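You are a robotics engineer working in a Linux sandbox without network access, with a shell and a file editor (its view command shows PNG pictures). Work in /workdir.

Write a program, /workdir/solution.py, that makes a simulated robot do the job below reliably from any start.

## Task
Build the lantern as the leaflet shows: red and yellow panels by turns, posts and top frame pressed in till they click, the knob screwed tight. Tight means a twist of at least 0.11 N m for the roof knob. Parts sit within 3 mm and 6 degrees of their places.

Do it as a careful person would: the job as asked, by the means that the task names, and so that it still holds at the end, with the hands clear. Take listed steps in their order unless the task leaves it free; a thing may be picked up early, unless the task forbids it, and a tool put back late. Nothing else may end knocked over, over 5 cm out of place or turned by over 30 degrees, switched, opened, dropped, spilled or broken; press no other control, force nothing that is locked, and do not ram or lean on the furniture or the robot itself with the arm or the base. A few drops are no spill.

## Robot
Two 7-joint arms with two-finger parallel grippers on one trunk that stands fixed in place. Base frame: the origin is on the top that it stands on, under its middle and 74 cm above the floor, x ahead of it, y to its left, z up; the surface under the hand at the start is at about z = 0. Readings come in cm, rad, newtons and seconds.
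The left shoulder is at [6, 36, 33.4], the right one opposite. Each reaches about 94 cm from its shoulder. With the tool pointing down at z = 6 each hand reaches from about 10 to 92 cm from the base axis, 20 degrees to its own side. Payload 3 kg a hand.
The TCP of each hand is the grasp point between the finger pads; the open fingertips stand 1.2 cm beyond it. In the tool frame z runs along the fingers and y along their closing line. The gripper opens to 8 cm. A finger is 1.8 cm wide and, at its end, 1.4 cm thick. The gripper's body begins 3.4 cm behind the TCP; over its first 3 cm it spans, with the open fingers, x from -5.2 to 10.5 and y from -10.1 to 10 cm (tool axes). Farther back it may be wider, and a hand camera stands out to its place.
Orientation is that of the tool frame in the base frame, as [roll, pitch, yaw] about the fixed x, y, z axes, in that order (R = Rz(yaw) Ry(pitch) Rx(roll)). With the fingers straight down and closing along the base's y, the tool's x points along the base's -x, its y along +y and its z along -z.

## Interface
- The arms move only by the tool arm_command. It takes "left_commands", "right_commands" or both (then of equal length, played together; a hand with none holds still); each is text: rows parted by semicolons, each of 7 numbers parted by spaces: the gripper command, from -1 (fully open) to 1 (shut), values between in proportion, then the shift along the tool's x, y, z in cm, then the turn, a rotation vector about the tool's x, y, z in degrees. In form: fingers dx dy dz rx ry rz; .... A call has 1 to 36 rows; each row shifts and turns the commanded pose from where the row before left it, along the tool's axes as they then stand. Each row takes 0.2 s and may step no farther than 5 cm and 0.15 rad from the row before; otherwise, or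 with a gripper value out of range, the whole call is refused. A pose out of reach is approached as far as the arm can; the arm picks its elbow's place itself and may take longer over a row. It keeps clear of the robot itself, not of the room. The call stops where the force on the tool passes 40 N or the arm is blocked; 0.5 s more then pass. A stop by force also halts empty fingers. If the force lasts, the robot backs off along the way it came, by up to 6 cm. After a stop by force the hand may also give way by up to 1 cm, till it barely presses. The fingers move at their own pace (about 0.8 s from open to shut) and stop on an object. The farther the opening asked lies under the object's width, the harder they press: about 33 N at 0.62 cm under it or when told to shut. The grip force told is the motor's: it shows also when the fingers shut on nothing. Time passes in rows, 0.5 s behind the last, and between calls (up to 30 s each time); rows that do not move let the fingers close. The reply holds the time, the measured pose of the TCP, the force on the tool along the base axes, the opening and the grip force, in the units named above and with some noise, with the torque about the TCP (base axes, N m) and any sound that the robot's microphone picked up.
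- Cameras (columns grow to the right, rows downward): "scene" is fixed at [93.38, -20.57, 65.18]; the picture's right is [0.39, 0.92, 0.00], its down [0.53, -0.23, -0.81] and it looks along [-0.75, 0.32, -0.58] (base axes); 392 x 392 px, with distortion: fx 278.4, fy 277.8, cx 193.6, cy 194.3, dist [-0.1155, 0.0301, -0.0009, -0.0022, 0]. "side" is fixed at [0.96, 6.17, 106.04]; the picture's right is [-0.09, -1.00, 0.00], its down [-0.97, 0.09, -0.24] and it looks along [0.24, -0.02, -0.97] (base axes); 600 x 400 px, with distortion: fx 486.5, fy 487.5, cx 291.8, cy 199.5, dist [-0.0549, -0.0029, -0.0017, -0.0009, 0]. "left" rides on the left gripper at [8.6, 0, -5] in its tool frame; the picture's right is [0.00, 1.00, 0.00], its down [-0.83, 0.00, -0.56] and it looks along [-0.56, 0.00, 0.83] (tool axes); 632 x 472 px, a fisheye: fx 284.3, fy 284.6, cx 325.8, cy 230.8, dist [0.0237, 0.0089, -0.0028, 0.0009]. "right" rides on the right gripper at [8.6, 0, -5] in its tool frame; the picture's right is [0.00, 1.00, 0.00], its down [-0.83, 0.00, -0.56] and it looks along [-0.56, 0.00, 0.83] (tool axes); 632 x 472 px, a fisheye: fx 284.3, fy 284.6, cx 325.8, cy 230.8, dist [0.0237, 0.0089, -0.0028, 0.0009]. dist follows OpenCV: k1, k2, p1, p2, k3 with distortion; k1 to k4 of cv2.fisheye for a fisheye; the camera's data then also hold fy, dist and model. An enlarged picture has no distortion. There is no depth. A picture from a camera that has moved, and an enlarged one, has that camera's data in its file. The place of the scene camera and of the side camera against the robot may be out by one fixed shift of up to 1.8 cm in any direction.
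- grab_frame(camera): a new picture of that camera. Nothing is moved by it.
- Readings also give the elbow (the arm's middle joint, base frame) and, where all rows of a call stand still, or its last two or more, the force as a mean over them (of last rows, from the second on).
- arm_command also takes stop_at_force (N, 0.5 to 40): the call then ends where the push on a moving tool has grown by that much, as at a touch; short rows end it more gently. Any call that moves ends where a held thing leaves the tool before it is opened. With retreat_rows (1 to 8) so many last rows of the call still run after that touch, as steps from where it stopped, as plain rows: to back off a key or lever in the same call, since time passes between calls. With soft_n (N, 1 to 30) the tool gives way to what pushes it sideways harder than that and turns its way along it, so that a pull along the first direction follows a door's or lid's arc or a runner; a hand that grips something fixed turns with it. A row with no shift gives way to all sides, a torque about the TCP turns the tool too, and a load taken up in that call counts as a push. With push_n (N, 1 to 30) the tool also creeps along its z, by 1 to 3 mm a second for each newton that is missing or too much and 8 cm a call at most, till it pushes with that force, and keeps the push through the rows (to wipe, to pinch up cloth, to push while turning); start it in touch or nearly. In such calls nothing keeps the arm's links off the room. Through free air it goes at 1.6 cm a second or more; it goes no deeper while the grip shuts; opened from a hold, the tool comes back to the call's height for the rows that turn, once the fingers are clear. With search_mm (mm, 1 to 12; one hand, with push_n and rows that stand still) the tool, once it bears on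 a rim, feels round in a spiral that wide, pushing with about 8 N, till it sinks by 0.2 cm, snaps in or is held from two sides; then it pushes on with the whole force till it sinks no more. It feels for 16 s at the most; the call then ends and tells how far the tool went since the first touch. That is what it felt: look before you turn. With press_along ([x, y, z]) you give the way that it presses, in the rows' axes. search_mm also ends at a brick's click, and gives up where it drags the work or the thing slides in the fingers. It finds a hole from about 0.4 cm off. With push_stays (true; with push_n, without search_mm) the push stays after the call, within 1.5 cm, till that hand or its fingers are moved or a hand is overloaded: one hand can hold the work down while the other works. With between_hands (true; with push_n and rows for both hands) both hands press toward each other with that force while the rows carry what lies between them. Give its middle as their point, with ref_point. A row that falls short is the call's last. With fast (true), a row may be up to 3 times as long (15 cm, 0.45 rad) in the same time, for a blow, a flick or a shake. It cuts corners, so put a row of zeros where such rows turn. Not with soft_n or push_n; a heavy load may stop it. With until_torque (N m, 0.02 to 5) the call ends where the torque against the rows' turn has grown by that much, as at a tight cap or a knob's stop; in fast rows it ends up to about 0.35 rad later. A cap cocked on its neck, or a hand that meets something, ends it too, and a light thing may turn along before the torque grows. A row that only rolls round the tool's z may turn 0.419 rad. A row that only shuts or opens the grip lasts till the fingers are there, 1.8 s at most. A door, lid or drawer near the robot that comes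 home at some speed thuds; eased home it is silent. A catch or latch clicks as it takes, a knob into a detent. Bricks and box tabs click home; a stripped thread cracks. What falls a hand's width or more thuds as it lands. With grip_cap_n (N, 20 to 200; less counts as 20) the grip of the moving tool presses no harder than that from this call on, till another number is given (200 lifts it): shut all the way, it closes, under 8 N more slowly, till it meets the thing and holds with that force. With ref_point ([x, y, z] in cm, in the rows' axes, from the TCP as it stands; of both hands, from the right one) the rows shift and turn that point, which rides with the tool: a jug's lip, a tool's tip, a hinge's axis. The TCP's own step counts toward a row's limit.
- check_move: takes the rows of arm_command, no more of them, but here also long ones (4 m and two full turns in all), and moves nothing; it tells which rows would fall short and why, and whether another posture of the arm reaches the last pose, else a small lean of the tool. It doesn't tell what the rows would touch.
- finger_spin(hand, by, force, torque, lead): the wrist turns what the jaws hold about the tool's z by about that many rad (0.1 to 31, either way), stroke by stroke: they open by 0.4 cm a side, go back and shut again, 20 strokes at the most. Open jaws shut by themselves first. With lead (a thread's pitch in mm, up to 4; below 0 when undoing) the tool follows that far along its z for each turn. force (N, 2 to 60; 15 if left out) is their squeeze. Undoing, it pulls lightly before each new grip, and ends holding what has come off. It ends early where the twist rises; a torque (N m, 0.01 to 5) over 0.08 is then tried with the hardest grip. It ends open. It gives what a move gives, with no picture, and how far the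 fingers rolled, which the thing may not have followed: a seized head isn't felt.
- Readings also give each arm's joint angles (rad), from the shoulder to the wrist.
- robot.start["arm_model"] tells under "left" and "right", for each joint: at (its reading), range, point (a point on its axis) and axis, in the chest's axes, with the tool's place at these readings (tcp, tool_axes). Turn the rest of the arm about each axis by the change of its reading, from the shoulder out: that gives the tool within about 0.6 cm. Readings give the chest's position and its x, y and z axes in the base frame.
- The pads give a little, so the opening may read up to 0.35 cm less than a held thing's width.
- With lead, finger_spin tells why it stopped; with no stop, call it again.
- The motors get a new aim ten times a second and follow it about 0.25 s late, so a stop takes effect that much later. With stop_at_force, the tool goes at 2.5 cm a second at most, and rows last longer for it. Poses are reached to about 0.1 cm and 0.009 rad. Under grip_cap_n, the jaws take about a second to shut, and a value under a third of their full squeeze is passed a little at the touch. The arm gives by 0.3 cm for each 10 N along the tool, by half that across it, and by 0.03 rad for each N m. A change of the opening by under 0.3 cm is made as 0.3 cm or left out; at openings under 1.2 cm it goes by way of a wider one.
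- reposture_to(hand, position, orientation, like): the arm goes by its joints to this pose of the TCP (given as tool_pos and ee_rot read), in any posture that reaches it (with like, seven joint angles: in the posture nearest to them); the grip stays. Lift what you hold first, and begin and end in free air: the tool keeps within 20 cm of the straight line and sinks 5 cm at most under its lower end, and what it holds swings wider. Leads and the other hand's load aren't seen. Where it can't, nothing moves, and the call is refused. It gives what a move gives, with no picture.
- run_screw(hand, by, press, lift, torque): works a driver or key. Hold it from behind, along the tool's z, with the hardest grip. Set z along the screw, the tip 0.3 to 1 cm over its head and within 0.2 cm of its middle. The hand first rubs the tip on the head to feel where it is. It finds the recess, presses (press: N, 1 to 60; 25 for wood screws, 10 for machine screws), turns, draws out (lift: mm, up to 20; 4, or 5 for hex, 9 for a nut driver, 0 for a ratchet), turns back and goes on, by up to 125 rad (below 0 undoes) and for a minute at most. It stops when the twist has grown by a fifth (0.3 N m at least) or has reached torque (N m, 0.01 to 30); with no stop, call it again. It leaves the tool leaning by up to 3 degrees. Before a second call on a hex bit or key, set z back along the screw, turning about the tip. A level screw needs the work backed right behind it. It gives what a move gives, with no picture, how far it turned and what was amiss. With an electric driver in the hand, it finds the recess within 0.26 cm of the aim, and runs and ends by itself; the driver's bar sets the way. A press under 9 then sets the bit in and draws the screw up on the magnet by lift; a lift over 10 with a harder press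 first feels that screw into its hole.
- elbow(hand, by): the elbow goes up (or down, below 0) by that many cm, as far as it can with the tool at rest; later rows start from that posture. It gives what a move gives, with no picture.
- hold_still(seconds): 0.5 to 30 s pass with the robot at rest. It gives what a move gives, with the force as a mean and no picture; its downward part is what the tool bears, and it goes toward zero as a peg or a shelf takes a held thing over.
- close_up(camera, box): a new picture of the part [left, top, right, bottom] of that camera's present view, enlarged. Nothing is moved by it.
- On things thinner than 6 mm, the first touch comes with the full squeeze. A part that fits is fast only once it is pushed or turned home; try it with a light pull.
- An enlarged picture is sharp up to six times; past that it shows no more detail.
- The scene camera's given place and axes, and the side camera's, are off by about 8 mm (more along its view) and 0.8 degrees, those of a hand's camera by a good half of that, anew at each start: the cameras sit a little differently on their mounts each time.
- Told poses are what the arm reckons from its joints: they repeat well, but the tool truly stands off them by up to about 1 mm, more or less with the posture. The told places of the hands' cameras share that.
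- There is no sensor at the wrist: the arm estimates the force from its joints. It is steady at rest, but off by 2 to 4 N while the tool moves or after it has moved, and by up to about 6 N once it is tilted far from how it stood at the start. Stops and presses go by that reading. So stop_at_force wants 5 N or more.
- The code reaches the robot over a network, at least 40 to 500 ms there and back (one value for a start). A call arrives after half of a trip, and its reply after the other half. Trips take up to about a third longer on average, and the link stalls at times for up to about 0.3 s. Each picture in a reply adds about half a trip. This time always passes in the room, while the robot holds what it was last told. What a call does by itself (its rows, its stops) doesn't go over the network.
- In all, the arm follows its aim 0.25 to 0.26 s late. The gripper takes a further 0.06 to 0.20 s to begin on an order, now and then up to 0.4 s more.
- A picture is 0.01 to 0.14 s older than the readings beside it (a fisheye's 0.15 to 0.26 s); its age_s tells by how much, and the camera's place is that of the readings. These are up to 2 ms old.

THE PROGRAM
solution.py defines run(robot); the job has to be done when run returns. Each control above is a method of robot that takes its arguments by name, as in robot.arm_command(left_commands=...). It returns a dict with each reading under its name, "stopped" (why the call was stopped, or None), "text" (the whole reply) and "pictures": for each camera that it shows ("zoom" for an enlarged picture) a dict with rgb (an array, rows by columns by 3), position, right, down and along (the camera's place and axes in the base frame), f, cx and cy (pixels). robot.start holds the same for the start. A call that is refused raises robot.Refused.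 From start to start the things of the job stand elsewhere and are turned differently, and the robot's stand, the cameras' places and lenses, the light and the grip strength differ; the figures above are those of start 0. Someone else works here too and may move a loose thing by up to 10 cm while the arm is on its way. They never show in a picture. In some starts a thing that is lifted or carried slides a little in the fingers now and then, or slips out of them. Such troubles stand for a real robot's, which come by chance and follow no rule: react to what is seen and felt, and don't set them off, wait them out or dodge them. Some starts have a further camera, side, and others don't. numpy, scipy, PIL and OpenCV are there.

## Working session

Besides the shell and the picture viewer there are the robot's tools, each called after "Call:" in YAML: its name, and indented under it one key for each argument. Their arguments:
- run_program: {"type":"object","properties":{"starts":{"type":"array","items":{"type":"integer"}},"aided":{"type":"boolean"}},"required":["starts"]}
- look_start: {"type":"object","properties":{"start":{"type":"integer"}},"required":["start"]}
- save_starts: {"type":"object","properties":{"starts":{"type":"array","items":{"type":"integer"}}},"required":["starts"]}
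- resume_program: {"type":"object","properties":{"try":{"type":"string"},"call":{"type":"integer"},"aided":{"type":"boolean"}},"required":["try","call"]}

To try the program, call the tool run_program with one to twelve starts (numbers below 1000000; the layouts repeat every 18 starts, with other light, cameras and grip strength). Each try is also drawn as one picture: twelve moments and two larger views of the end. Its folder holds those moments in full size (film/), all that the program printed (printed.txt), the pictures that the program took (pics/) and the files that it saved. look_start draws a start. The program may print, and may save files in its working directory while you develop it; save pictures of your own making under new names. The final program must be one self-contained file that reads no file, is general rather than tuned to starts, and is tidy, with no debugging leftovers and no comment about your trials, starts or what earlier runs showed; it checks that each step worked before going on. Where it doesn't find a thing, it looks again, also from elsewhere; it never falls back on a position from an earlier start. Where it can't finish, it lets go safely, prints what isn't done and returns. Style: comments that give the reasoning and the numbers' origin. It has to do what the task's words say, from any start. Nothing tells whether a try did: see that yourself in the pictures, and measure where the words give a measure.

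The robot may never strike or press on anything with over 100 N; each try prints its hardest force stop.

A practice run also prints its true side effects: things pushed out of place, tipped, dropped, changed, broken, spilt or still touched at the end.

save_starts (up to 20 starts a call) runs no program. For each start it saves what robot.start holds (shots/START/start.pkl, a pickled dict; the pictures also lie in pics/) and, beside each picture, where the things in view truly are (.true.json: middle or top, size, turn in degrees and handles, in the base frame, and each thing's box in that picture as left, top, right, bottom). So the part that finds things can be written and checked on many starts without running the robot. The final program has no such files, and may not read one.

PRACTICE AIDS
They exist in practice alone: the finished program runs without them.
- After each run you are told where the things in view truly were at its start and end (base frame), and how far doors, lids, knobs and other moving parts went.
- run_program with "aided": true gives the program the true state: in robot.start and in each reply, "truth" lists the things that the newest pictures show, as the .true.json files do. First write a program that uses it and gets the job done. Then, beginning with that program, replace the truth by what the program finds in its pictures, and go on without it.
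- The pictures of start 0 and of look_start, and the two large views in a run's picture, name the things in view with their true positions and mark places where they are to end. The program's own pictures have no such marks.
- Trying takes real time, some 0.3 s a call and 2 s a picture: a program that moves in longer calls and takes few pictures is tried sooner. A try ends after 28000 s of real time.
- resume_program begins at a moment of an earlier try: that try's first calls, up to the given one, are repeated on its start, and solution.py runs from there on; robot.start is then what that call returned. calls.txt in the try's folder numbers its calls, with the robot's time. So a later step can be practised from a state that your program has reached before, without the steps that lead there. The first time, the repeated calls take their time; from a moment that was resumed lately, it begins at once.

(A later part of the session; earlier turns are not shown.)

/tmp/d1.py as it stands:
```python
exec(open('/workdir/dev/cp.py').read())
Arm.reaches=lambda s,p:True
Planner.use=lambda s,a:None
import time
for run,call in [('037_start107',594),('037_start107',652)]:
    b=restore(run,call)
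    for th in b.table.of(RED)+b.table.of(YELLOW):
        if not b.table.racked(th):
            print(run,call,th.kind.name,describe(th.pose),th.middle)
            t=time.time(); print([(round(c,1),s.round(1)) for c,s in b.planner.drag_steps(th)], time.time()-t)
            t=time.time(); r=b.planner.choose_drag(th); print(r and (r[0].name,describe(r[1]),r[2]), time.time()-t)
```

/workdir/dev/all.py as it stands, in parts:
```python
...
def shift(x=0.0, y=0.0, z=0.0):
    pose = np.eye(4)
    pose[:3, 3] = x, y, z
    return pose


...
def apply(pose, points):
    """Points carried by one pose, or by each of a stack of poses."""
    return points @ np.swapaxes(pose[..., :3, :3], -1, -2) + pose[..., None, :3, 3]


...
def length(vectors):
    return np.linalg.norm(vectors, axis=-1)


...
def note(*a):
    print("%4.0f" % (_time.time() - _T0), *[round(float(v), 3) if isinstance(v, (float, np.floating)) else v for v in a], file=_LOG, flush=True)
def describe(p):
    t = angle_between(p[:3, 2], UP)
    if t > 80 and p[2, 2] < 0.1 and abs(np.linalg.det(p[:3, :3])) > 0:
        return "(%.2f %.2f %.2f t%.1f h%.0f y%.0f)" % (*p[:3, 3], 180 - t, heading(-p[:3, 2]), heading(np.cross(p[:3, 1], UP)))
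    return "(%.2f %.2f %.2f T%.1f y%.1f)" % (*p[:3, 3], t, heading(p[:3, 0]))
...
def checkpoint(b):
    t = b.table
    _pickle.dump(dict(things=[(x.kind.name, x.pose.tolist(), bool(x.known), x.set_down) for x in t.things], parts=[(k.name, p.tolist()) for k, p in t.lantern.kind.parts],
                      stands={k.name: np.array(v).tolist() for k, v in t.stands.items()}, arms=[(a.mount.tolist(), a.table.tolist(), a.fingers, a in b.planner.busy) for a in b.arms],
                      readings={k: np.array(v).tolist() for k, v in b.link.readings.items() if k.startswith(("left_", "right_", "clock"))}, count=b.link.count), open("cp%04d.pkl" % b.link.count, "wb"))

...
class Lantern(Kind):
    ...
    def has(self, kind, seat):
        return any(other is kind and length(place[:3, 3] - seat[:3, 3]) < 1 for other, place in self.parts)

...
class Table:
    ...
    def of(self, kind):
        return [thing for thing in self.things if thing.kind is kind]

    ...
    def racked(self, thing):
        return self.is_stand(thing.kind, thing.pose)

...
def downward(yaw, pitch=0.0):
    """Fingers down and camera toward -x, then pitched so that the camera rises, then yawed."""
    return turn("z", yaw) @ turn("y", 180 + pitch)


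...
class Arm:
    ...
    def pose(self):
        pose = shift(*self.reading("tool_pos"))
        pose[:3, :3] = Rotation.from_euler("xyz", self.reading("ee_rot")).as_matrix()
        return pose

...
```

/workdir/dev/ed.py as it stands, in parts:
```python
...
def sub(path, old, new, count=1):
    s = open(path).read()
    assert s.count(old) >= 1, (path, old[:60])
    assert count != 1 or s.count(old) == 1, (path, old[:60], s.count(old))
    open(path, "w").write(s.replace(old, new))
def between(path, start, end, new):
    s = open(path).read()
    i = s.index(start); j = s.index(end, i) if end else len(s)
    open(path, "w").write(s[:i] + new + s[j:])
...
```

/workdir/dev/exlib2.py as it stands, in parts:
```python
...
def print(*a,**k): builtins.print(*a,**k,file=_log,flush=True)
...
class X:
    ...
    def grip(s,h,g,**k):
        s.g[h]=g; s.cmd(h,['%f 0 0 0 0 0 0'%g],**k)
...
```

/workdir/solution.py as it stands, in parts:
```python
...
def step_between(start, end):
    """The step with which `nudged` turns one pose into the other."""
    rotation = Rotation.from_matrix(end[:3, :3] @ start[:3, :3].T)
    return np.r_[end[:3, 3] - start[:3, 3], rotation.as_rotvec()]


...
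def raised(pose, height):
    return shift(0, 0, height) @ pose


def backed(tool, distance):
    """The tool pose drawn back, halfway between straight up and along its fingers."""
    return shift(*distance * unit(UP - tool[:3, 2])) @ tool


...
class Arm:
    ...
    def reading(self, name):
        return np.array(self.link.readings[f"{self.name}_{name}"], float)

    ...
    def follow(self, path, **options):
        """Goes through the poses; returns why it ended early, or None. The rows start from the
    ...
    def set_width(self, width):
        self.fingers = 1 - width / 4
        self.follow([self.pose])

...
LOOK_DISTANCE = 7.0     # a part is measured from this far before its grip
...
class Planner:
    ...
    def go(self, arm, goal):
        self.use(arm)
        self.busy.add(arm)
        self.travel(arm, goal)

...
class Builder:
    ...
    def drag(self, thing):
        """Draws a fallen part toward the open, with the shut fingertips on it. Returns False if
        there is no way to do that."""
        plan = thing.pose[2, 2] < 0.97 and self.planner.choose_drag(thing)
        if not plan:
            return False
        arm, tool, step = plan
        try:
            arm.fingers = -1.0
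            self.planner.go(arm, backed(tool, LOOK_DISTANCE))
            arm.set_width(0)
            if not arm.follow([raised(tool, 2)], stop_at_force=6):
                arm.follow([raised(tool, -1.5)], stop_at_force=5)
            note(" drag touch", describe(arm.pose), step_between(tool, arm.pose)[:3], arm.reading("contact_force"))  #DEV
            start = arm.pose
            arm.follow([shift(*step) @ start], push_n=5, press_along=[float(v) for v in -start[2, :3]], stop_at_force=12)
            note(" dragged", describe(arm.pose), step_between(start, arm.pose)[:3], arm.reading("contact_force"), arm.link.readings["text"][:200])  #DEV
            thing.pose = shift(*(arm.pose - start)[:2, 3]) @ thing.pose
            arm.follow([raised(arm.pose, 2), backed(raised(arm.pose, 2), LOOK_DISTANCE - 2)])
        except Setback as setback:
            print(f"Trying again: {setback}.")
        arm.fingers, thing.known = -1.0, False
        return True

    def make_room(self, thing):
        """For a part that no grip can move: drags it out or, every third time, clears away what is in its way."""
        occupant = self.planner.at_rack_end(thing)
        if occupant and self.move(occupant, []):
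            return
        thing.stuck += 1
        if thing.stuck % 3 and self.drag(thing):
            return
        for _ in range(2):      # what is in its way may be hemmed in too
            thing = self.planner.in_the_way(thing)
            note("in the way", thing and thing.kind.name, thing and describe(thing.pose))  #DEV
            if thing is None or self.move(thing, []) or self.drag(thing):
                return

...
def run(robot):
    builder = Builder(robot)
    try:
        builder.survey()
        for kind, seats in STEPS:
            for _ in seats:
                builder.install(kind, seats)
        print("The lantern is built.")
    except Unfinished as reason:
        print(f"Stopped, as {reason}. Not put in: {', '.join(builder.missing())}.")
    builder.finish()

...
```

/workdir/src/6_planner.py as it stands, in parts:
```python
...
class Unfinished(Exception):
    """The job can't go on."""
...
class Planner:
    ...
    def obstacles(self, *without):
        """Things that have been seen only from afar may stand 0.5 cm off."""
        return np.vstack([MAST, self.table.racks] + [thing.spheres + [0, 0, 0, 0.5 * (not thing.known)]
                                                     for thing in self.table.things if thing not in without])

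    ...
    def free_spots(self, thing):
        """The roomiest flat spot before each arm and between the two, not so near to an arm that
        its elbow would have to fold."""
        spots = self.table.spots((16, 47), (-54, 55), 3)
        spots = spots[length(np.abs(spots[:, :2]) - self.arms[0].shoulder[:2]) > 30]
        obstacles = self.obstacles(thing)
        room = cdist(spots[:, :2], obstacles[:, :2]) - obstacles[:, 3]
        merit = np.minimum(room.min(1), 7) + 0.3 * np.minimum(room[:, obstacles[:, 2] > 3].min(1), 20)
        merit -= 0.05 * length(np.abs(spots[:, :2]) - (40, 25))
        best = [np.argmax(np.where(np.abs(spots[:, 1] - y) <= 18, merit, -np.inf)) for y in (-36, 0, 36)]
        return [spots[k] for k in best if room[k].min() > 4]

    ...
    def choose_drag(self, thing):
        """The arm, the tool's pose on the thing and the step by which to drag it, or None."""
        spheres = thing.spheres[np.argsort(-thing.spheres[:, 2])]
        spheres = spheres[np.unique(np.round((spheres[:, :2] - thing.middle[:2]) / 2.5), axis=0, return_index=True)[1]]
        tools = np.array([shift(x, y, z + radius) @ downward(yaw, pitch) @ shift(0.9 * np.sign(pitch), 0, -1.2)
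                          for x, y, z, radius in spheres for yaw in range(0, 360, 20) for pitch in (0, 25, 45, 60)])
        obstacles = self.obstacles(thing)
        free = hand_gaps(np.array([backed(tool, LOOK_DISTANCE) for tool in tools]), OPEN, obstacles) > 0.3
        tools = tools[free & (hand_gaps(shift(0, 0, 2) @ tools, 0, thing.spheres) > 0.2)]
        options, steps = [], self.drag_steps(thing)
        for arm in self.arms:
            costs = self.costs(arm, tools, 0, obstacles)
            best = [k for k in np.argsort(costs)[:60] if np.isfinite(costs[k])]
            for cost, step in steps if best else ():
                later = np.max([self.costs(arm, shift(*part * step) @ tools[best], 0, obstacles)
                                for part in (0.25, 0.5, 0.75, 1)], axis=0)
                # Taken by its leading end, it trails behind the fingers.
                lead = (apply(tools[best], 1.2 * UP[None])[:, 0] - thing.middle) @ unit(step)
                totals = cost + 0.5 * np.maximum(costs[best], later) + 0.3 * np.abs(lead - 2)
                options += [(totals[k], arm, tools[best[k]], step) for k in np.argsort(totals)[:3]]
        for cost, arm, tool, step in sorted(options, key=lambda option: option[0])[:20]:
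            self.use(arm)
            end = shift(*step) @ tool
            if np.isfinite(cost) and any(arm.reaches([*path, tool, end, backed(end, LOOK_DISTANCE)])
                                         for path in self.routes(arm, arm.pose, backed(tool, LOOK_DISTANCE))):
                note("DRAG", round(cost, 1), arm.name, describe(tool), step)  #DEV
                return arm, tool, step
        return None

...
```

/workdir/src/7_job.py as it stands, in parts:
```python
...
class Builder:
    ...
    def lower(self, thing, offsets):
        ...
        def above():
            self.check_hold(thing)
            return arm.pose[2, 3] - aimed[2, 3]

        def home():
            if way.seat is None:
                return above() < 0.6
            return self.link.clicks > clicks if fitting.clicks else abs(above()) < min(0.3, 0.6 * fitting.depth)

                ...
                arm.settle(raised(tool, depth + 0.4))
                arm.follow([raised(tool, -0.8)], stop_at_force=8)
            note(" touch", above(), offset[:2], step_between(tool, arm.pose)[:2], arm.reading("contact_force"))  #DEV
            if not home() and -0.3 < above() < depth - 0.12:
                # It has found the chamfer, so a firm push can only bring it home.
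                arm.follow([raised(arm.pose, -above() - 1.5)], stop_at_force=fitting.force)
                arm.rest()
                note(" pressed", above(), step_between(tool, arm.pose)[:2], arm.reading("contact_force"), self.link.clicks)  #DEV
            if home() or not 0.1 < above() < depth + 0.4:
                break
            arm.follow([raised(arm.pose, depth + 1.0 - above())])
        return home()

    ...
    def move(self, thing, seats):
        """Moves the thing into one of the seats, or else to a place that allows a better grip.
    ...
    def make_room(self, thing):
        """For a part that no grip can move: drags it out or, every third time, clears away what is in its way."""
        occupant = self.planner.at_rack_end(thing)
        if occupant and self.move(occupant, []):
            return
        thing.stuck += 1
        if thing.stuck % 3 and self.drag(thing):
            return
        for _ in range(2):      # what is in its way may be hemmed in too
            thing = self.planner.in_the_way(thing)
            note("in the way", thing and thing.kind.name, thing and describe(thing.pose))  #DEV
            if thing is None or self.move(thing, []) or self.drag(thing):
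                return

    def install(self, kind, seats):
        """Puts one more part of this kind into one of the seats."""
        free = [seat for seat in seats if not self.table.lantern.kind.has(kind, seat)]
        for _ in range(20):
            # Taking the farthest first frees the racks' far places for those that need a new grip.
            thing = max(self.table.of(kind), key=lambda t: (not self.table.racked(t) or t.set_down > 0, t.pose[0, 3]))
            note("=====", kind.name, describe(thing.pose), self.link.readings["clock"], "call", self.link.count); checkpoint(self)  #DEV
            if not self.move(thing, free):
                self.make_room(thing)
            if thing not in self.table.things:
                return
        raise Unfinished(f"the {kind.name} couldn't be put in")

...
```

View /workdir/view/a.png

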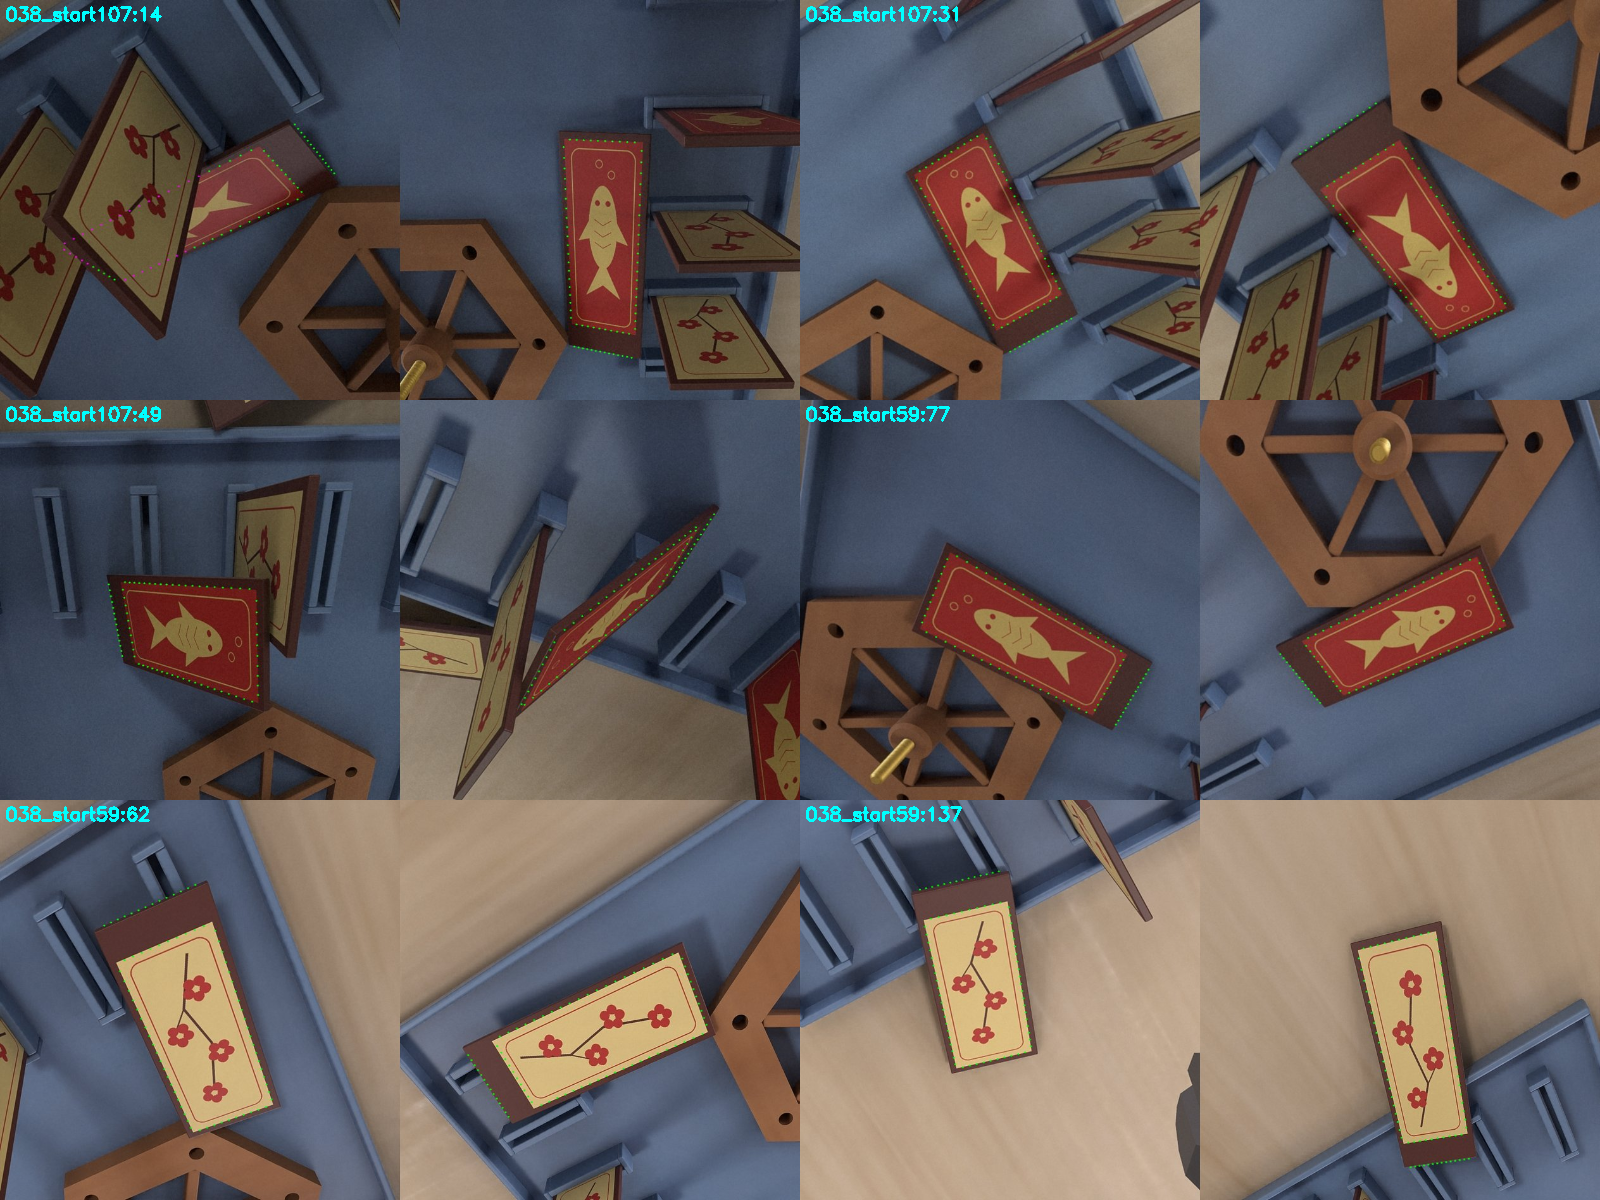

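```bash
cd /workdir && cp -r src src_bak7 && cat > /tmp/e2.py <<'E'
exec(open("dev/ed.py").read())
between(P,'''        spheres = thing.spheres[np.argsort(-thing.spheres[:, 2])]''','''        obstacles = self.obstacles(thing)
        free = hand_gaps''','''        # The fingertips go on its middle line, as they would tip it and slide off at an edge.
        spheres, points = thing.spheres, apply(thing.pose, np.outer([0.35, 0.7, 1, 1.3, 1.65], thing.kind.middle))
        for point in points:
            point[2] = spheres[length(spheres[:, :2] - point[:2]) < 1.0, 2:].sum(1).max(initial=point[2])
        tools = np.array([shift(*point) @ downward(yaw, pitch) @ shift(0.9 * np.sign(pitch), 0, -1.2)
                          for point in points for yaw in range(0, 360, 15) for pitch in (0, 25, 45, 60)])
''')
sub(J,'''        thing.stuck += 1
        if thing.stuck % 3''','''        if thing.stuck % 3''')
between(J,'''    def install(self, kind, seats):''','''            if thing not in self.table.things:
                return
        raise Unfinished(f"the {kind.name} couldn''','''    def next_part(self, kind):
        """A fallen part comes first. If no grip can move it, it waits for the others, which may be
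        what hems it in, unless it lies by the lantern. Taking the farthest of those in a rack
        first frees its far places for those that need a new grip."""
        def urgency(thing):
            waits = thing.stuck == 1 and length((thing.middle - self.table.lantern.middle)[:2]) > 13
            return not waits, not self.table.racked(thing) or thing.set_down > 0, thing.pose[0, 3]

        return max(self.table.of(kind), key=urgency)

    def install(self, kind, seats):
        """Puts one more part of this kind into one of the seats."""
        free = [seat for seat in seats if not self.table.lantern.kind.has(kind, seat)]
        for _ in range(20):
            thing = self.next_part(kind)
            note("=====", kind.name, describe(thing.pose), self.link.readings["clock"], "call", self.link.count); checkpoint(self)  #DEV
            if not self.move(thing, free):
                thing.stuck += 1
                if self.next_part(kind) is thing:
                    self.make_room(thing)
''')
sub(J,"if home() or not 0.1 < above() < depth + 0.4:","if home() or not 0.1 < above() < depth + 0.6:")
E
python3 /tmp/e2.py; cat dev/ed.py; sed -n '/def choose_drag/,/return None/p' src/6_planner.py; sed -n '/def next_part/,/def survey/p' src/7_job.py; python3 dev/build.py; python3 /tmp/d1.py | cut -c1-150
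```

```text
import re
def sub(path, old, new, count=1):
    s = open(path).read()
    assert s.count(old) >= 1, (path, old[:60])
    assert count != 1 or s.count(old) == 1, (path, old[:60], s.count(old))
    open(path, "w").write(s.replace(old, new))
def between(path, start, end, new):
    s = open(path).read()
    i = s.index(start); j = s.index(end, i) if end else len(s)
    open(path, "w").write(s[:i] + new + s[j:])
V, K, F, A, P, J = ["src/%s.py" % n for n in ("2_vision", "3_kinds", "4_finding", "5_arm", "6_planner", "7_job")]
    def choose_drag(self, thing):
        """The arm, the tool's pose on the thing and the step by which to drag it, or None."""
        # The fingertips go on its middle line, as they would tip it and slide off at an edge.
        spheres, points = thing.spheres, apply(thing.pose, np.outer([0.35, 0.7, 1, 1.3, 1.65], thing.kind.middle))
        for point in points:
            point[2] = spheres[length(spheres[:, :2] - point[:2]) < 1.0, 2:].sum(1).max(initial=point[2])
        tools = np.array([shift(*point) @ downward(yaw, pitch) @ shift(0.9 * np.sign(pitch), 0, -1.2)
                          for point in points for yaw in range(0, 360, 15) for pitch in (0, 25, 45, 60)])
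        obstacles = self.obstacles(thing)
        free = hand_gaps(np.array([backed(tool, LOOK_DISTANCE) for tool in tools]), OPEN, obstacles) > 0.3
        tools = tools[free & (hand_gaps(shift(0, 0, 2) @ tools, 0, thing.spheres) > 0.2)]
        options, steps = [], self.drag_steps(thing)
        for arm in self.arms:
            costs = self.costs(arm, tools, 0, obstacles)
            best = [k for k in np.argsort(costs)[:60] if np.isfinite(costs[k])]
            for cost, step in steps if best else ():
                later = np.max([self.costs(arm, shift(*part * step) @ tools[best], 0, obstacles)
                                for part in (0.25, 0.5, 0.75, 1)], axis=0)
                # Taken by its leading end, it trails behind the fingers.
                lead = (apply(tools[best], 1.2 * UP[None])[:, 0] - thing.middle) @ unit(step)
                totals = cost + 0.5 * np.maximum(costs[best], later) + 0.3 * np.abs(lead - 2)
                options += [(totals[k], arm, tools[best[k]], step) for k in np.argsort(totals)[:3]]
        for cost, arm, tool, step in sorted(options, key=lambda option: option[0])[:20]:
            self.use(arm)
            end = shift(*step) @ tool
            if np.isfinite(cost) and any(arm.reaches([*path, tool, end, backed(end, LOOK_DISTANCE)])
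                                         for path in self.routes(arm, arm.pose, backed(tool, LOOK_DISTANCE))):
                note("DRAG", round(cost, 1), arm.name, describe(tool), step)  #DEV
                return arm, tool, step
        return None
    def next_part(self, kind):
        """A fallen part comes first. If no grip can move it, it waits for the others, which may be
        what hems it in, unless it lies by the lantern. Taking the farthest of those in a rack
        first frees its far places for those that need a new grip."""
        def urgency(thing):
            waits = thing.stuck == 1 and length((thing.middle - self.table.lantern.middle)[:2]) > 13
            return not waits, not self.table.racked(thing) or thing.set_down > 0, thing.pose[0, 3]

        return max(self.table.of(kind), key=urgency)

    def install(self, kind, seats):
        """Puts one more part of this kind into one of the seats."""
        free = [seat for seat in seats if not self.table.lantern.kind.has(kind, seat)]
        for _ in range(20):
            thing = self.next_part(kind)
            note("=====", kind.name, describe(thing.pose), self.link.readings["clock"], "call", self.link.count); checkpoint(self)  #DEV
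            if not self.move(thing, free):
                thing.stuck += 1
                if self.next_part(kind) is thing:
                    self.make_room(thing)
            if thing not in self.table.things:
                return
        raise Unfinished(f"the {kind.name} couldn't be put in")

    def survey(self):
2540 lines
037_start107 594 red panel (24.97 29.17 2.45 t86.1 h41 y-180) [20.804 25.605  2.075]
[(np.float64(4.2), array([-10.6, -10.6,   0. ])), (np.float64(4.2), array([ -0., -11.,   0.])), (np.float64(6.1), array([-0., -7.,  0.])), (np.float64
   2 DRAG 5.8 left (19.55 24.32 3.89 t45.0 h-90 y-90) [-10.607 -10.607   0.   ]
('left', '(19.55 24.32 3.89 t45.0 h-90 y-90)', array([-10.607, -10.607,   0.   ])) 1.7952446937561035
037_start107 652 red panel (24.78 29.04 2.31 t86.0 h40 y6) [20.605 25.481  1.928]
[(np.float64(3.9), array([-10.6, -10.6,   0. ])), (np.float64(6.6), array([ 1.5, -3.7,  0. ])), (np.float64(6.8), array([ 2.8, -2.8,  0. ])), (np.floa
   5 DRAG 5.7 left (19.35 24.20 3.75 t45.0 h-90 y-90) [-10.607 -10.607   0.   ]
('left', '(19.35 24.20 3.75 t45.0 h-90 y-90)', array([-10.607, -10.607,   0.   ])) 1.8805334568023682
037_start107 652 yellow panel (46.00 45.50 2.20 t90.0 h-90 y90) [46.  51.   2.2]
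[(np.float64(0.7), array([-2.8,  2.8,  0. ])), (np.float64(0.7), array([-0., -4.,  0.])), (np.float64(0.7), array([-1.5,  3.7,  0. ])), (np.float64(0.
   6 DRAG 0.9 left (46.00 49.35 5.60 t0.0 h15 y-165) [-0. -4.  0.]
('left', '(46.00 49.35 5.60 t0.0 h15 y-165)', array([-0., -4.,  0.])) 0.8144092559814453
```

```bash
cd /workdir && cat > /tmp/e3.py <<'E'
exec(open("dev/ed.py").read())
between(J,'''        arm, tool, step = plan
''','''    def make_room(self, thing):''','''        arm, tool, step = plan
        arm.fingers = -1.0
        self.planner.go(arm, backed(tool, LOOK_DISTANCE))
        arm.set_width(0)
        if not arm.follow([raised(tool, 2)], stop_at_force=6):
            arm.follow([raised(tool, -1.5)], stop_at_force=5)
        note(" drag touch", describe(arm.pose), step_between(tool, arm.pose)[:3], arm.reading("contact_force"))  #DEV
        start = arm.pose
        arm.follow([shift(*step) @ start], push_n=5, press_along=[float(v) for v in -start[2, :3]], stop_at_force=12)
        note(" dragged", describe(arm.pose), step_between(start, arm.pose)[:3], arm.reading("contact_force"))  #DEV
        thing.pose = shift(*(arm.pose - start)[:2, 3] / 2) @ thing.pose       # it may not have followed all the way
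        arm.follow([raised(arm.pose, 2), backed(raised(arm.pose, 2), LOOK_DISTANCE - 2)])
        arm.fingers, thing.known = -1.0, False
        return True

''')
sub(J,'''                if self.next_part(kind) is thing:
                    self.make_room(thing)
''','''                try:
                    if self.next_part(kind) is thing:
                        self.make_room(thing)
                except Setback as setback:
                    print(f"Trying again: {setback}.")
''')
sub(J,'''    except Unfinished as reason:
        print(f"Stopped, as {reason}. Not''','''    except (Unfinished, robot.Refused) as reason:
        print(f"Stopped: {reason}. Not''')
E
python3 /tmp/e3.py; python3 dev/build.py; python3 -m pyflakes solution.py 2>/dev/null | head
```

```text
2540 lines
```

Call:
run_program:
  starts: [118,125,109,115,117,120]

```text
start 118: the program ran to its end; ended at 1707 s after 1011 calls; force stops 0; side effects: none; picture: runs/039_start118/film.png
truly, at the start (base frame, cm): lantern base middle [30.5, 4.4, 1.2], turned -86.0 degrees; candle holder middle [32.0, 52.2, 1.4], turned -133.0 degrees; battery candle middle [57.4, 30.0, 3.5], turned 157.0 degrees; fish panel middle [19.4, 40.5, 6.1], turned -90.0 degrees; blossom panel middle [28.0, 40.5, 6.1], turned -90.0 degrees; fish panel middle [23.6, 40.5, 6.1], turned -90.0 degrees; blossom panel middle [32.2, 40.5, 6.1], turned -90.0 degrees; fish panel middle [36.4, 40.5, 6.1], turned -90.0 degrees; blossom panel middle [40.4, 40.5, 6.1], turned -90.0 degrees; lantern roof middle [31.5, -17.2, 2.9], turned -90.0 degrees; lantern post middle [17.5, -31.5, 6.7], turned -90.0 degrees; lantern post middle [21.7, -31.5, 6.7], turned -90.0 degrees; lantern post middle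 [25.9, -31.5, 6.7], turned -90.0 degrees; lantern post middle [30.1, -31.5, 6.7], turned -90.0 degrees; lantern post middle [34.3, -31.5, 6.7], turned -90.0 degrees; lantern post middle [38.5, -31.5, 6.7], turned -90.0 degrees
truly, at the end (base frame, cm): lantern base middle [30.7, 4.1, 1.2], turned -86.0 degrees; candle holder middle [30.8, 4.1, 2.6], turned 122.0 degrees; battery candle middle [30.8, 4.1, 5.0], turned 11.0 degrees; fish panel middle [25.1, 3.7, 6.7], turned 94.0 degrees; blossom panel middle [27.9, 8.5, 6.7], turned -146.0 degrees; fish panel middle [33.3, 9.1, 6.7], turned 154.0 degrees; blossom panel middle [35.5, 4.4, 6.7], turned 94.0 degrees; fish panel middle [33.4, 0.1, 6.7], turned -146.0 degrees; blossom panel middle [28.6, -0.2, 6.7], turned 154.0 degrees; lantern roof middle [30.7, 4.2, 15.9], turned -81.0 degrees; lantern post middle [25.3, 6.8, 7.3], turned 153.0 degrees; lantern post middle [30.3, 10.1, 7.3], turned -130.0 degrees; lantern post middle [35.7, 7.5, 7.3], turned -158.0 degrees; lantern post middle [36.1, 1.5, 7.3], turned 80.0 degrees; lantern post middle [31.2, -1.8, 7.3], turned -100.0 degrees; lantern post middle [25.8, 0.8, 7.3], turned -53.0 degrees
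The lantern is built.

start 125: the program ran to its end; ended at 1795 s after 1195 calls; force stops 0; side effects: none; picture: runs/039_start125/film.png
truly, at the start (base frame, cm): lantern base middle [27.8, -5.6, 1.2], turned -84.0 degrees; candle holder middle [42.5, 37.6, 1.4], turned -62.0 degrees; battery candle middle [0.2, 11.6, 3.5], turned -55.0 degrees; fish panel middle [19.4, 30.4, 6.1], turned -89.0 degrees; blossom panel middle [27.5, 30.4, 6.1], turned -89.0 degrees; fish panel middle [23.6, 30.4, 6.1], turned -89.0 degrees; blossom panel middle [31.7, 30.5, 6.1], turned -89.0 degrees; fish panel middle [35.9, 30.5, 6.1], turned -89.0 degrees; blossom panel middle [40.4, 30.6, 6.1], turned -89.0 degrees; lantern roof middle [31.1, -26.2, 2.9], turned 95.0 degrees; lantern post middle [17.5, -41.5, 6.7], turned -90.0 degrees; lantern post middle [21.7, -41.5, 6.7], turned -90.0 degrees; lantern post middle [25.9, -41.5, 6.7], turned -90.0 degrees; lantern post middle [30.1, -41.5, 6.7], turned -90.0 degrees; lantern post middle [34.3, -41.5, 6.7], turned -90.0 degrees; lantern post middle [38.5, -41.5, 6.7], turned -90.0 degrees
truly, at the end (base frame, cm): lantern base middle [27.9, -5.5, 1.2], turned -84.0 degrees; candle holder middle [27.9, -5.5, 2.6], turned 39.0 degrees; battery candle middle [27.9, -5.5, 5.0], turned -48.0 degrees; fish panel middle [22.7, -6.1, 6.7], turned -84.0 degrees; blossom panel middle [25.8, -10.3, 6.7], turned -23.0 degrees; fish panel middle [30.9, -9.7, 6.7], turned 36.0 degrees; blossom panel middle [32.6, -4.9, 6.7], turned -84.0 degrees; fish panel middle [29.9, -0.8, 6.7], turned 156.0 degrees; blossom panel middle [24.7, -1.4, 6.7], turned -144.0 degrees; lantern roof middle [27.8, -5.5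, 15.9], turned -17.0 degrees; lantern post middle [23.0, -9.1, 7.3], turned 21.0 degrees; lantern post middle [32.7, -2.0, 7.3], turned -38.0 degrees; lantern post middle [27.2, 0.4, 7.3], turned -10.0 degrees; lantern post middle [28.5, -11.5, 7.3], turned -55.0 degrees; lantern post middle [33.4, -7.9, 7.3], turned -24.0 degrees; lantern post middle [22.4, -3.1, 7.3], turned -24.0 degrees
Trying again: the top frame slipped out.
Trying again: the top frame isn't where it was.
Trying again: the knob slipped out.
The lantern is built.

start 109: the program ran to its end; ended at 1674 s after 991 calls; force stops 0; side effects: none; picture: runs/039_start109/film.png
truly, at the start (base frame, cm): lantern base middle [41.2, 0.1, 1.2], turned -82.0 degrees; candle holder middle [26.5, 2.2, 1.4], turned -157.0 degrees; battery candle middle [17.7, 4.0, 3.5], turned 140.0 degrees; fish panel middle [28.3, 37.6, 6.1], turned -90.0 degrees; blossom panel middle [36.9, 37.6, 6.1], turned -90.0 degrees; fish panel middle [32.5, 37.6, 6.1], turned -90.0 degrees; blossom panel middle [41.1, 37.7, 6.1], turned -90.0 degrees; fish panel middle [45.3, 37.7, 6.1], turned -90.0 degrees; blossom panel middle [49.3, 37.7, 6.1], turned -90.0 degrees; lantern roof middle [34.3, -23.0, 2.9], turned -118.0 degrees; lantern post middle [27.5, -36.5, 6.7], turned -90.0 degrees; lantern post middle [31.7, -36.5, 6.7], turned -90.0 degrees; lantern post middle [35.9, -36.5, 6.7], turned -90.0 degrees; lantern post middle [40.1, -36.5, 6.7], turned -90.0 degrees; lantern post middle [44.3, -36.5, 6.7], turned -90.0 degrees; lantern post middle [48.5, -36.5, 6.7], turned -90.0 degrees
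truly, at the end (base frame, cm): lantern base middle [41.2, 0.4, 1.2], turned -80.0 degrees; candle holder middle [41.2, 0.4, 2.6], turned 18.0 degrees; battery candle middle [41.3, 0.4, 5.0], turned 76.0 degrees; fish panel middle [43.0, 5.3, 6.7], turned 161.0 degrees; blossom panel middle [46.4, 1.3, 6.7], turned -80.0 degrees; fish panel middle [44.6, -3.6, 6.7], turned -140.0 degrees; blossom panel middle [39.5, -4.5, 6.7], turned -20.0 degrees; fish panel middle [36.5, -0.5, 6.7], turned 100.0 degrees; blossom panel middle [37.9, 4.4, 6.7], turned -139.0 degrees; lantern roof middle [41.2, 0.5, 15.9], turned 72.0 degrees; lantern post middle [45.8, 4.3, 7.3], turned -19.0 degrees; lantern post middle [40.2, 6.3, 7.3], turned -35.0 degrees; lantern post middle [46.9, -1.6, 7.3], turned 130.0 degrees; lantern post middle [35.6, 2.4, 7.3], turned 160.0 degrees; lantern post middle [42.3, -5.5, 7.3], turned -36.0 degrees; lantern post middle [36.7, -3.5, 7.3], turned -80.0 degrees
The lantern is built.

start 115: the program ran to its end; ended at 1809 s after 1099 calls; force stops 0; side effects: none; picture: runs/039_start115/film.png
truly, at the start (base frame, cm): lantern base middle [33.1, -4.9, 1.2], turned -88.0 degrees; candle holder middle [23.5, 42.8, 1.4], turned 28.0 degrees; battery candle middle [16.8, -5.2, 3.5], turned -140.0 degrees; fish panel middle [24.4, 30.5, 6.1], turned -90.0 degrees; blossom panel middle [33.0, 30.5, 6.1], turned -90.0 degrees; fish panel middle [28.6, 30.5, 6.1], turned -90.0 degrees; blossom panel middle [37.2, 30.5, 6.1], turned -90.0 degrees; fish panel middle [41.4, 30.5, 6.1], turned -90.0 degrees; blossom panel middle [45.4, 30.5, 6.1], turned -90.0 degrees; lantern roof middle [36.5, -27.2, 2.9], turned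 -90.0 degrees; lantern post middle [22.5, -41.5, 6.7], turned -90.0 degrees; lantern post middle [26.7, -41.5, 6.7], turned -90.0 degrees; lantern post middle [30.9, -41.5, 6.7], turned -90.0 degrees; lantern post middle [35.1, -41.5, 6.7], turned -90.0 degrees; lantern post middle [39.3, -41.5, 6.7], turned -90.0 degrees; lantern post middle [43.5, -41.5, 6.7], turned -90.0 degrees
truly, at the end (base frame, cm): lantern base middle [33.2, -4.8, 1.2], turned -89.0 degrees; candle holder middle [33.2, -4.8, 2.6], turned 24.0 degrees; battery candle middle [33.2, -4.8, 5.0], turned -34.0 degrees; fish panel middle [35.6, -0.2, 6.7], turned -29.0 degrees; blossom panel middle [30.6, -9.4, 6.7], turned 151.0 degrees; fish panel middle [36.2, -9.6, 6.7], turned 31.0 degrees; blossom panel middle [38.4, -4.8, 6.7], turned -89.0 degrees; fish panel middle [28.0, -4.9, 6.7], turned -89.0 degrees; blossom panel middle [30.7, -0.8, 6.7], turned -149.0 degrees; lantern roof middle [33.2, -4.8, 15.9], turned -58.0 degrees; lantern post middle [38.3, -1.7, 7.3], turned -45.0 degrees; lantern post middle [33.0, 1.2, 7.3], turned 0.0 degrees; lantern post middle [33.3, -10.8, 7.3], turned -60.0 degrees; lantern post middle [28.0, -8.0, 7.3], turned -14.0 degrees; lantern post middle [27.9, -2.0, 7.3], turned -60.0 degrees; lantern post middle [38.4, -7.7, 7.3], turned -74.0 degrees
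Trying again: the post isn't where it was.
Trying again: in this posture the arm couldn't lift the red panel out.
Trying again: in this posture the arm couldn't lift the red panel out.
Trying again: in this posture the arm couldn't lift the red panel out.
Trying again: in this posture the arm couldn't lift the red panel out.
Trying again: in this posture the arm couldn't lift the red panel out.
Trying again: in this posture the arm couldn't lift the red panel out.
Trying again: in this posture the arm couldn't lift the red panel out.
Trying again: the top frame slipped out.
Trying again: the roof slipped out.
The lantern is built.

start 117: the program ran to its end; ended at 1623 s after 1032 calls; force stops 0; side effects: none; picture: runs/039_start117/film.png
truly, at the start (base frame, cm): lantern base middle [27.5, 5.7, 1.2], turned -88.0 degrees; candle holder middle [9.4, 20.1, 1.4], turned -74.0 degrees; battery candle middle [12.9, -0.9, 3.5], turned -32.0 degrees; fish panel middle [19.4, 40.5, 6.1], turned -90.0 degrees; blossom panel middle [28.1, 40.5, 6.1], turned -90.0 degrees; fish panel middle [23.6, 40.5, 6.1], turned -90.0 degrees; blossom panel middle [32.3, 40.5, 6.1], turned -90.0 degrees; fish panel middle [36.5, 40.5, 6.1], turned -90.0 degrees; blossom panel middle [40.4, 40.5, 6.1], turned -90.0 degrees; lantern roof middle [31.5, -17.2, 2.9], turned -90.0 degrees; lantern post middle [17.5, -31.5, 6.7], turned -90.0 degrees; lantern post middle [21.7, -31.5, 6.7], turned -90.0 degrees; lantern post middle [25.9, -31.5, 6.7], turned -90.0 degrees; lantern post middle [30.1, -31.5, 6.7], turned -90.0 degrees; lantern post middle [34.3, -31.5, 6.7], turned -90.0 degrees; lantern post middle [38.5, -31.5, 6.7], turned -90.0 degrees
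truly, at the end (base frame, cm): lantern base middle [27.6, 5.6, 1.2], turned -91.0 degrees; battery candle middle [27.6, 5.7, 5.0], turned 146.0 degrees; fish panel middle [22.3, 5.6, 6.7], turned 89.0 degrees; blossom panel middle [25.3, 9.8, 6.7], turned -151.0 degrees; fish panel middle [30.3, 10.1, 6.7], turned -31.0 degrees; blossom panel middle [24.9, 1.1, 6.7], turned -31.0 degrees; fish panel middle [30.1, 1.1, 6.7], turned 29.0 degrees; blossom panel middle [32.3, 5.5, 6.7], turned -91.0 degrees; lantern roof middle [27.6, 5.7, 15.9], turned 95.0 degrees; lantern post middle [27.6, 11.6, 7.3], turned -135.0 degrees; lantern post middle [22.3, 2.7, 7.3], turned 165.0 degrees; lantern post middle [32.8, 8.5, 7.3], turned 75.0 degrees; lantern post middle [32.7, 2.5, 7.3], turned 165.0 degrees; lantern post middle [27.5, -0.4, 7.3], turned -59.0 degrees; top frame middle [27.6, 5.6, 15.8], turned -151.0 degrees; roof knob middle [27.6, 5.6, 20.1], turned 110.0 degrees
The lantern is built.

start 120: the program ran to its end; ended at 1671 s after 1121 calls; force stops 1, the hardest at 46 N; side effects: none; picture: runs/039_start120/film.png
truly, at the start (base frame, cm): lantern base middle [32.5, -0.9, 1.2], turned -87.0 degrees; candle holder middle [5.0, 8.2, 1.4], turned -172.0 degrees; battery candle middle [20.5, 5.9, 3.5], turned -101.0 degrees; fish panel middle [23.8, 37.8, 6.1], turned -95.0 degrees; blossom panel middle [32.4, 37.0, 6.1], turned -95.0 degrees; fish panel middle [28.0, 37.4, 6.1], turned -95.0 degrees; blossom panel middle [36.6, 36.6, 6.1], turned -95.0 degrees; fish panel middle [40.8, 36.3, 6.1], turned -95.0 degrees; blossom panel middle [44.7, 35.9, 6.1], turned -95.0 degrees; lantern roof middle [36.5, -22.2,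 2.9], turned -90.0 degrees; lantern post middle [22.5, -36.5, 6.7], turned -90.0 degrees; lantern post middle [26.7, -36.5, 6.7], turned -90.0 degrees; lantern post middle [30.9, -36.5, 6.7], turned -90.0 degrees; lantern post middle [35.1, -36.5, 6.7], turned -90.0 degrees; lantern post middle [39.3, -36.5, 6.7], turned -90.0 degrees; lantern post middle [43.5, -36.5, 6.7], turned -90.0 degrees
truly, at the end (base frame, cm): lantern base middle [32.4, -1.0, 1.2], turned -87.0 degrees; battery candle middle [32.4, -0.9, 5.0], turned -105.0 degrees; fish panel middle [34.7, 3.7, 6.7], turned 154.0 degrees; blossom panel middle [37.2, -0.8, 6.7], turned -87.0 degrees; fish panel middle [35.1, -5.0, 6.7], turned 33.0 degrees; blossom panel middle [29.9, -6.0, 6.7], turned -27.0 degrees; fish panel middle [27.2, -1.3, 6.7], turned -87.0 degrees; blossom panel middle [29.4, 3.7, 6.7], turned -147.0 degrees; lantern roof middle [32.5, -0.9, 15.9], turned -65.0 degrees; lantern post middle [37.4, 2.3, 7.3], turned -101.0 degrees; lantern post middle [37.8, -3.7, 7.3], turned -71.0 degrees; lantern post middle [32.1, 5.0, 7.3], turned -131.0 degrees; lantern post middle [27.4, -4.3, 7.3], turned -102.0 degrees; lantern post middle [27.1, 1.7, 7.3], turned 78.0 degrees; lantern post middle [32.8, -7.0, 7.3], turned -42.0 degrees; top frame middle [32.4, -1.0, 15.8], turned -27.0 degrees
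Trying again: in this posture the arm couldn't lift the red panel out.
Trying again: the top frame isn't where it was.
The right arm keeps its posture: it found no way there; nothing moved
The lantern is built.
```

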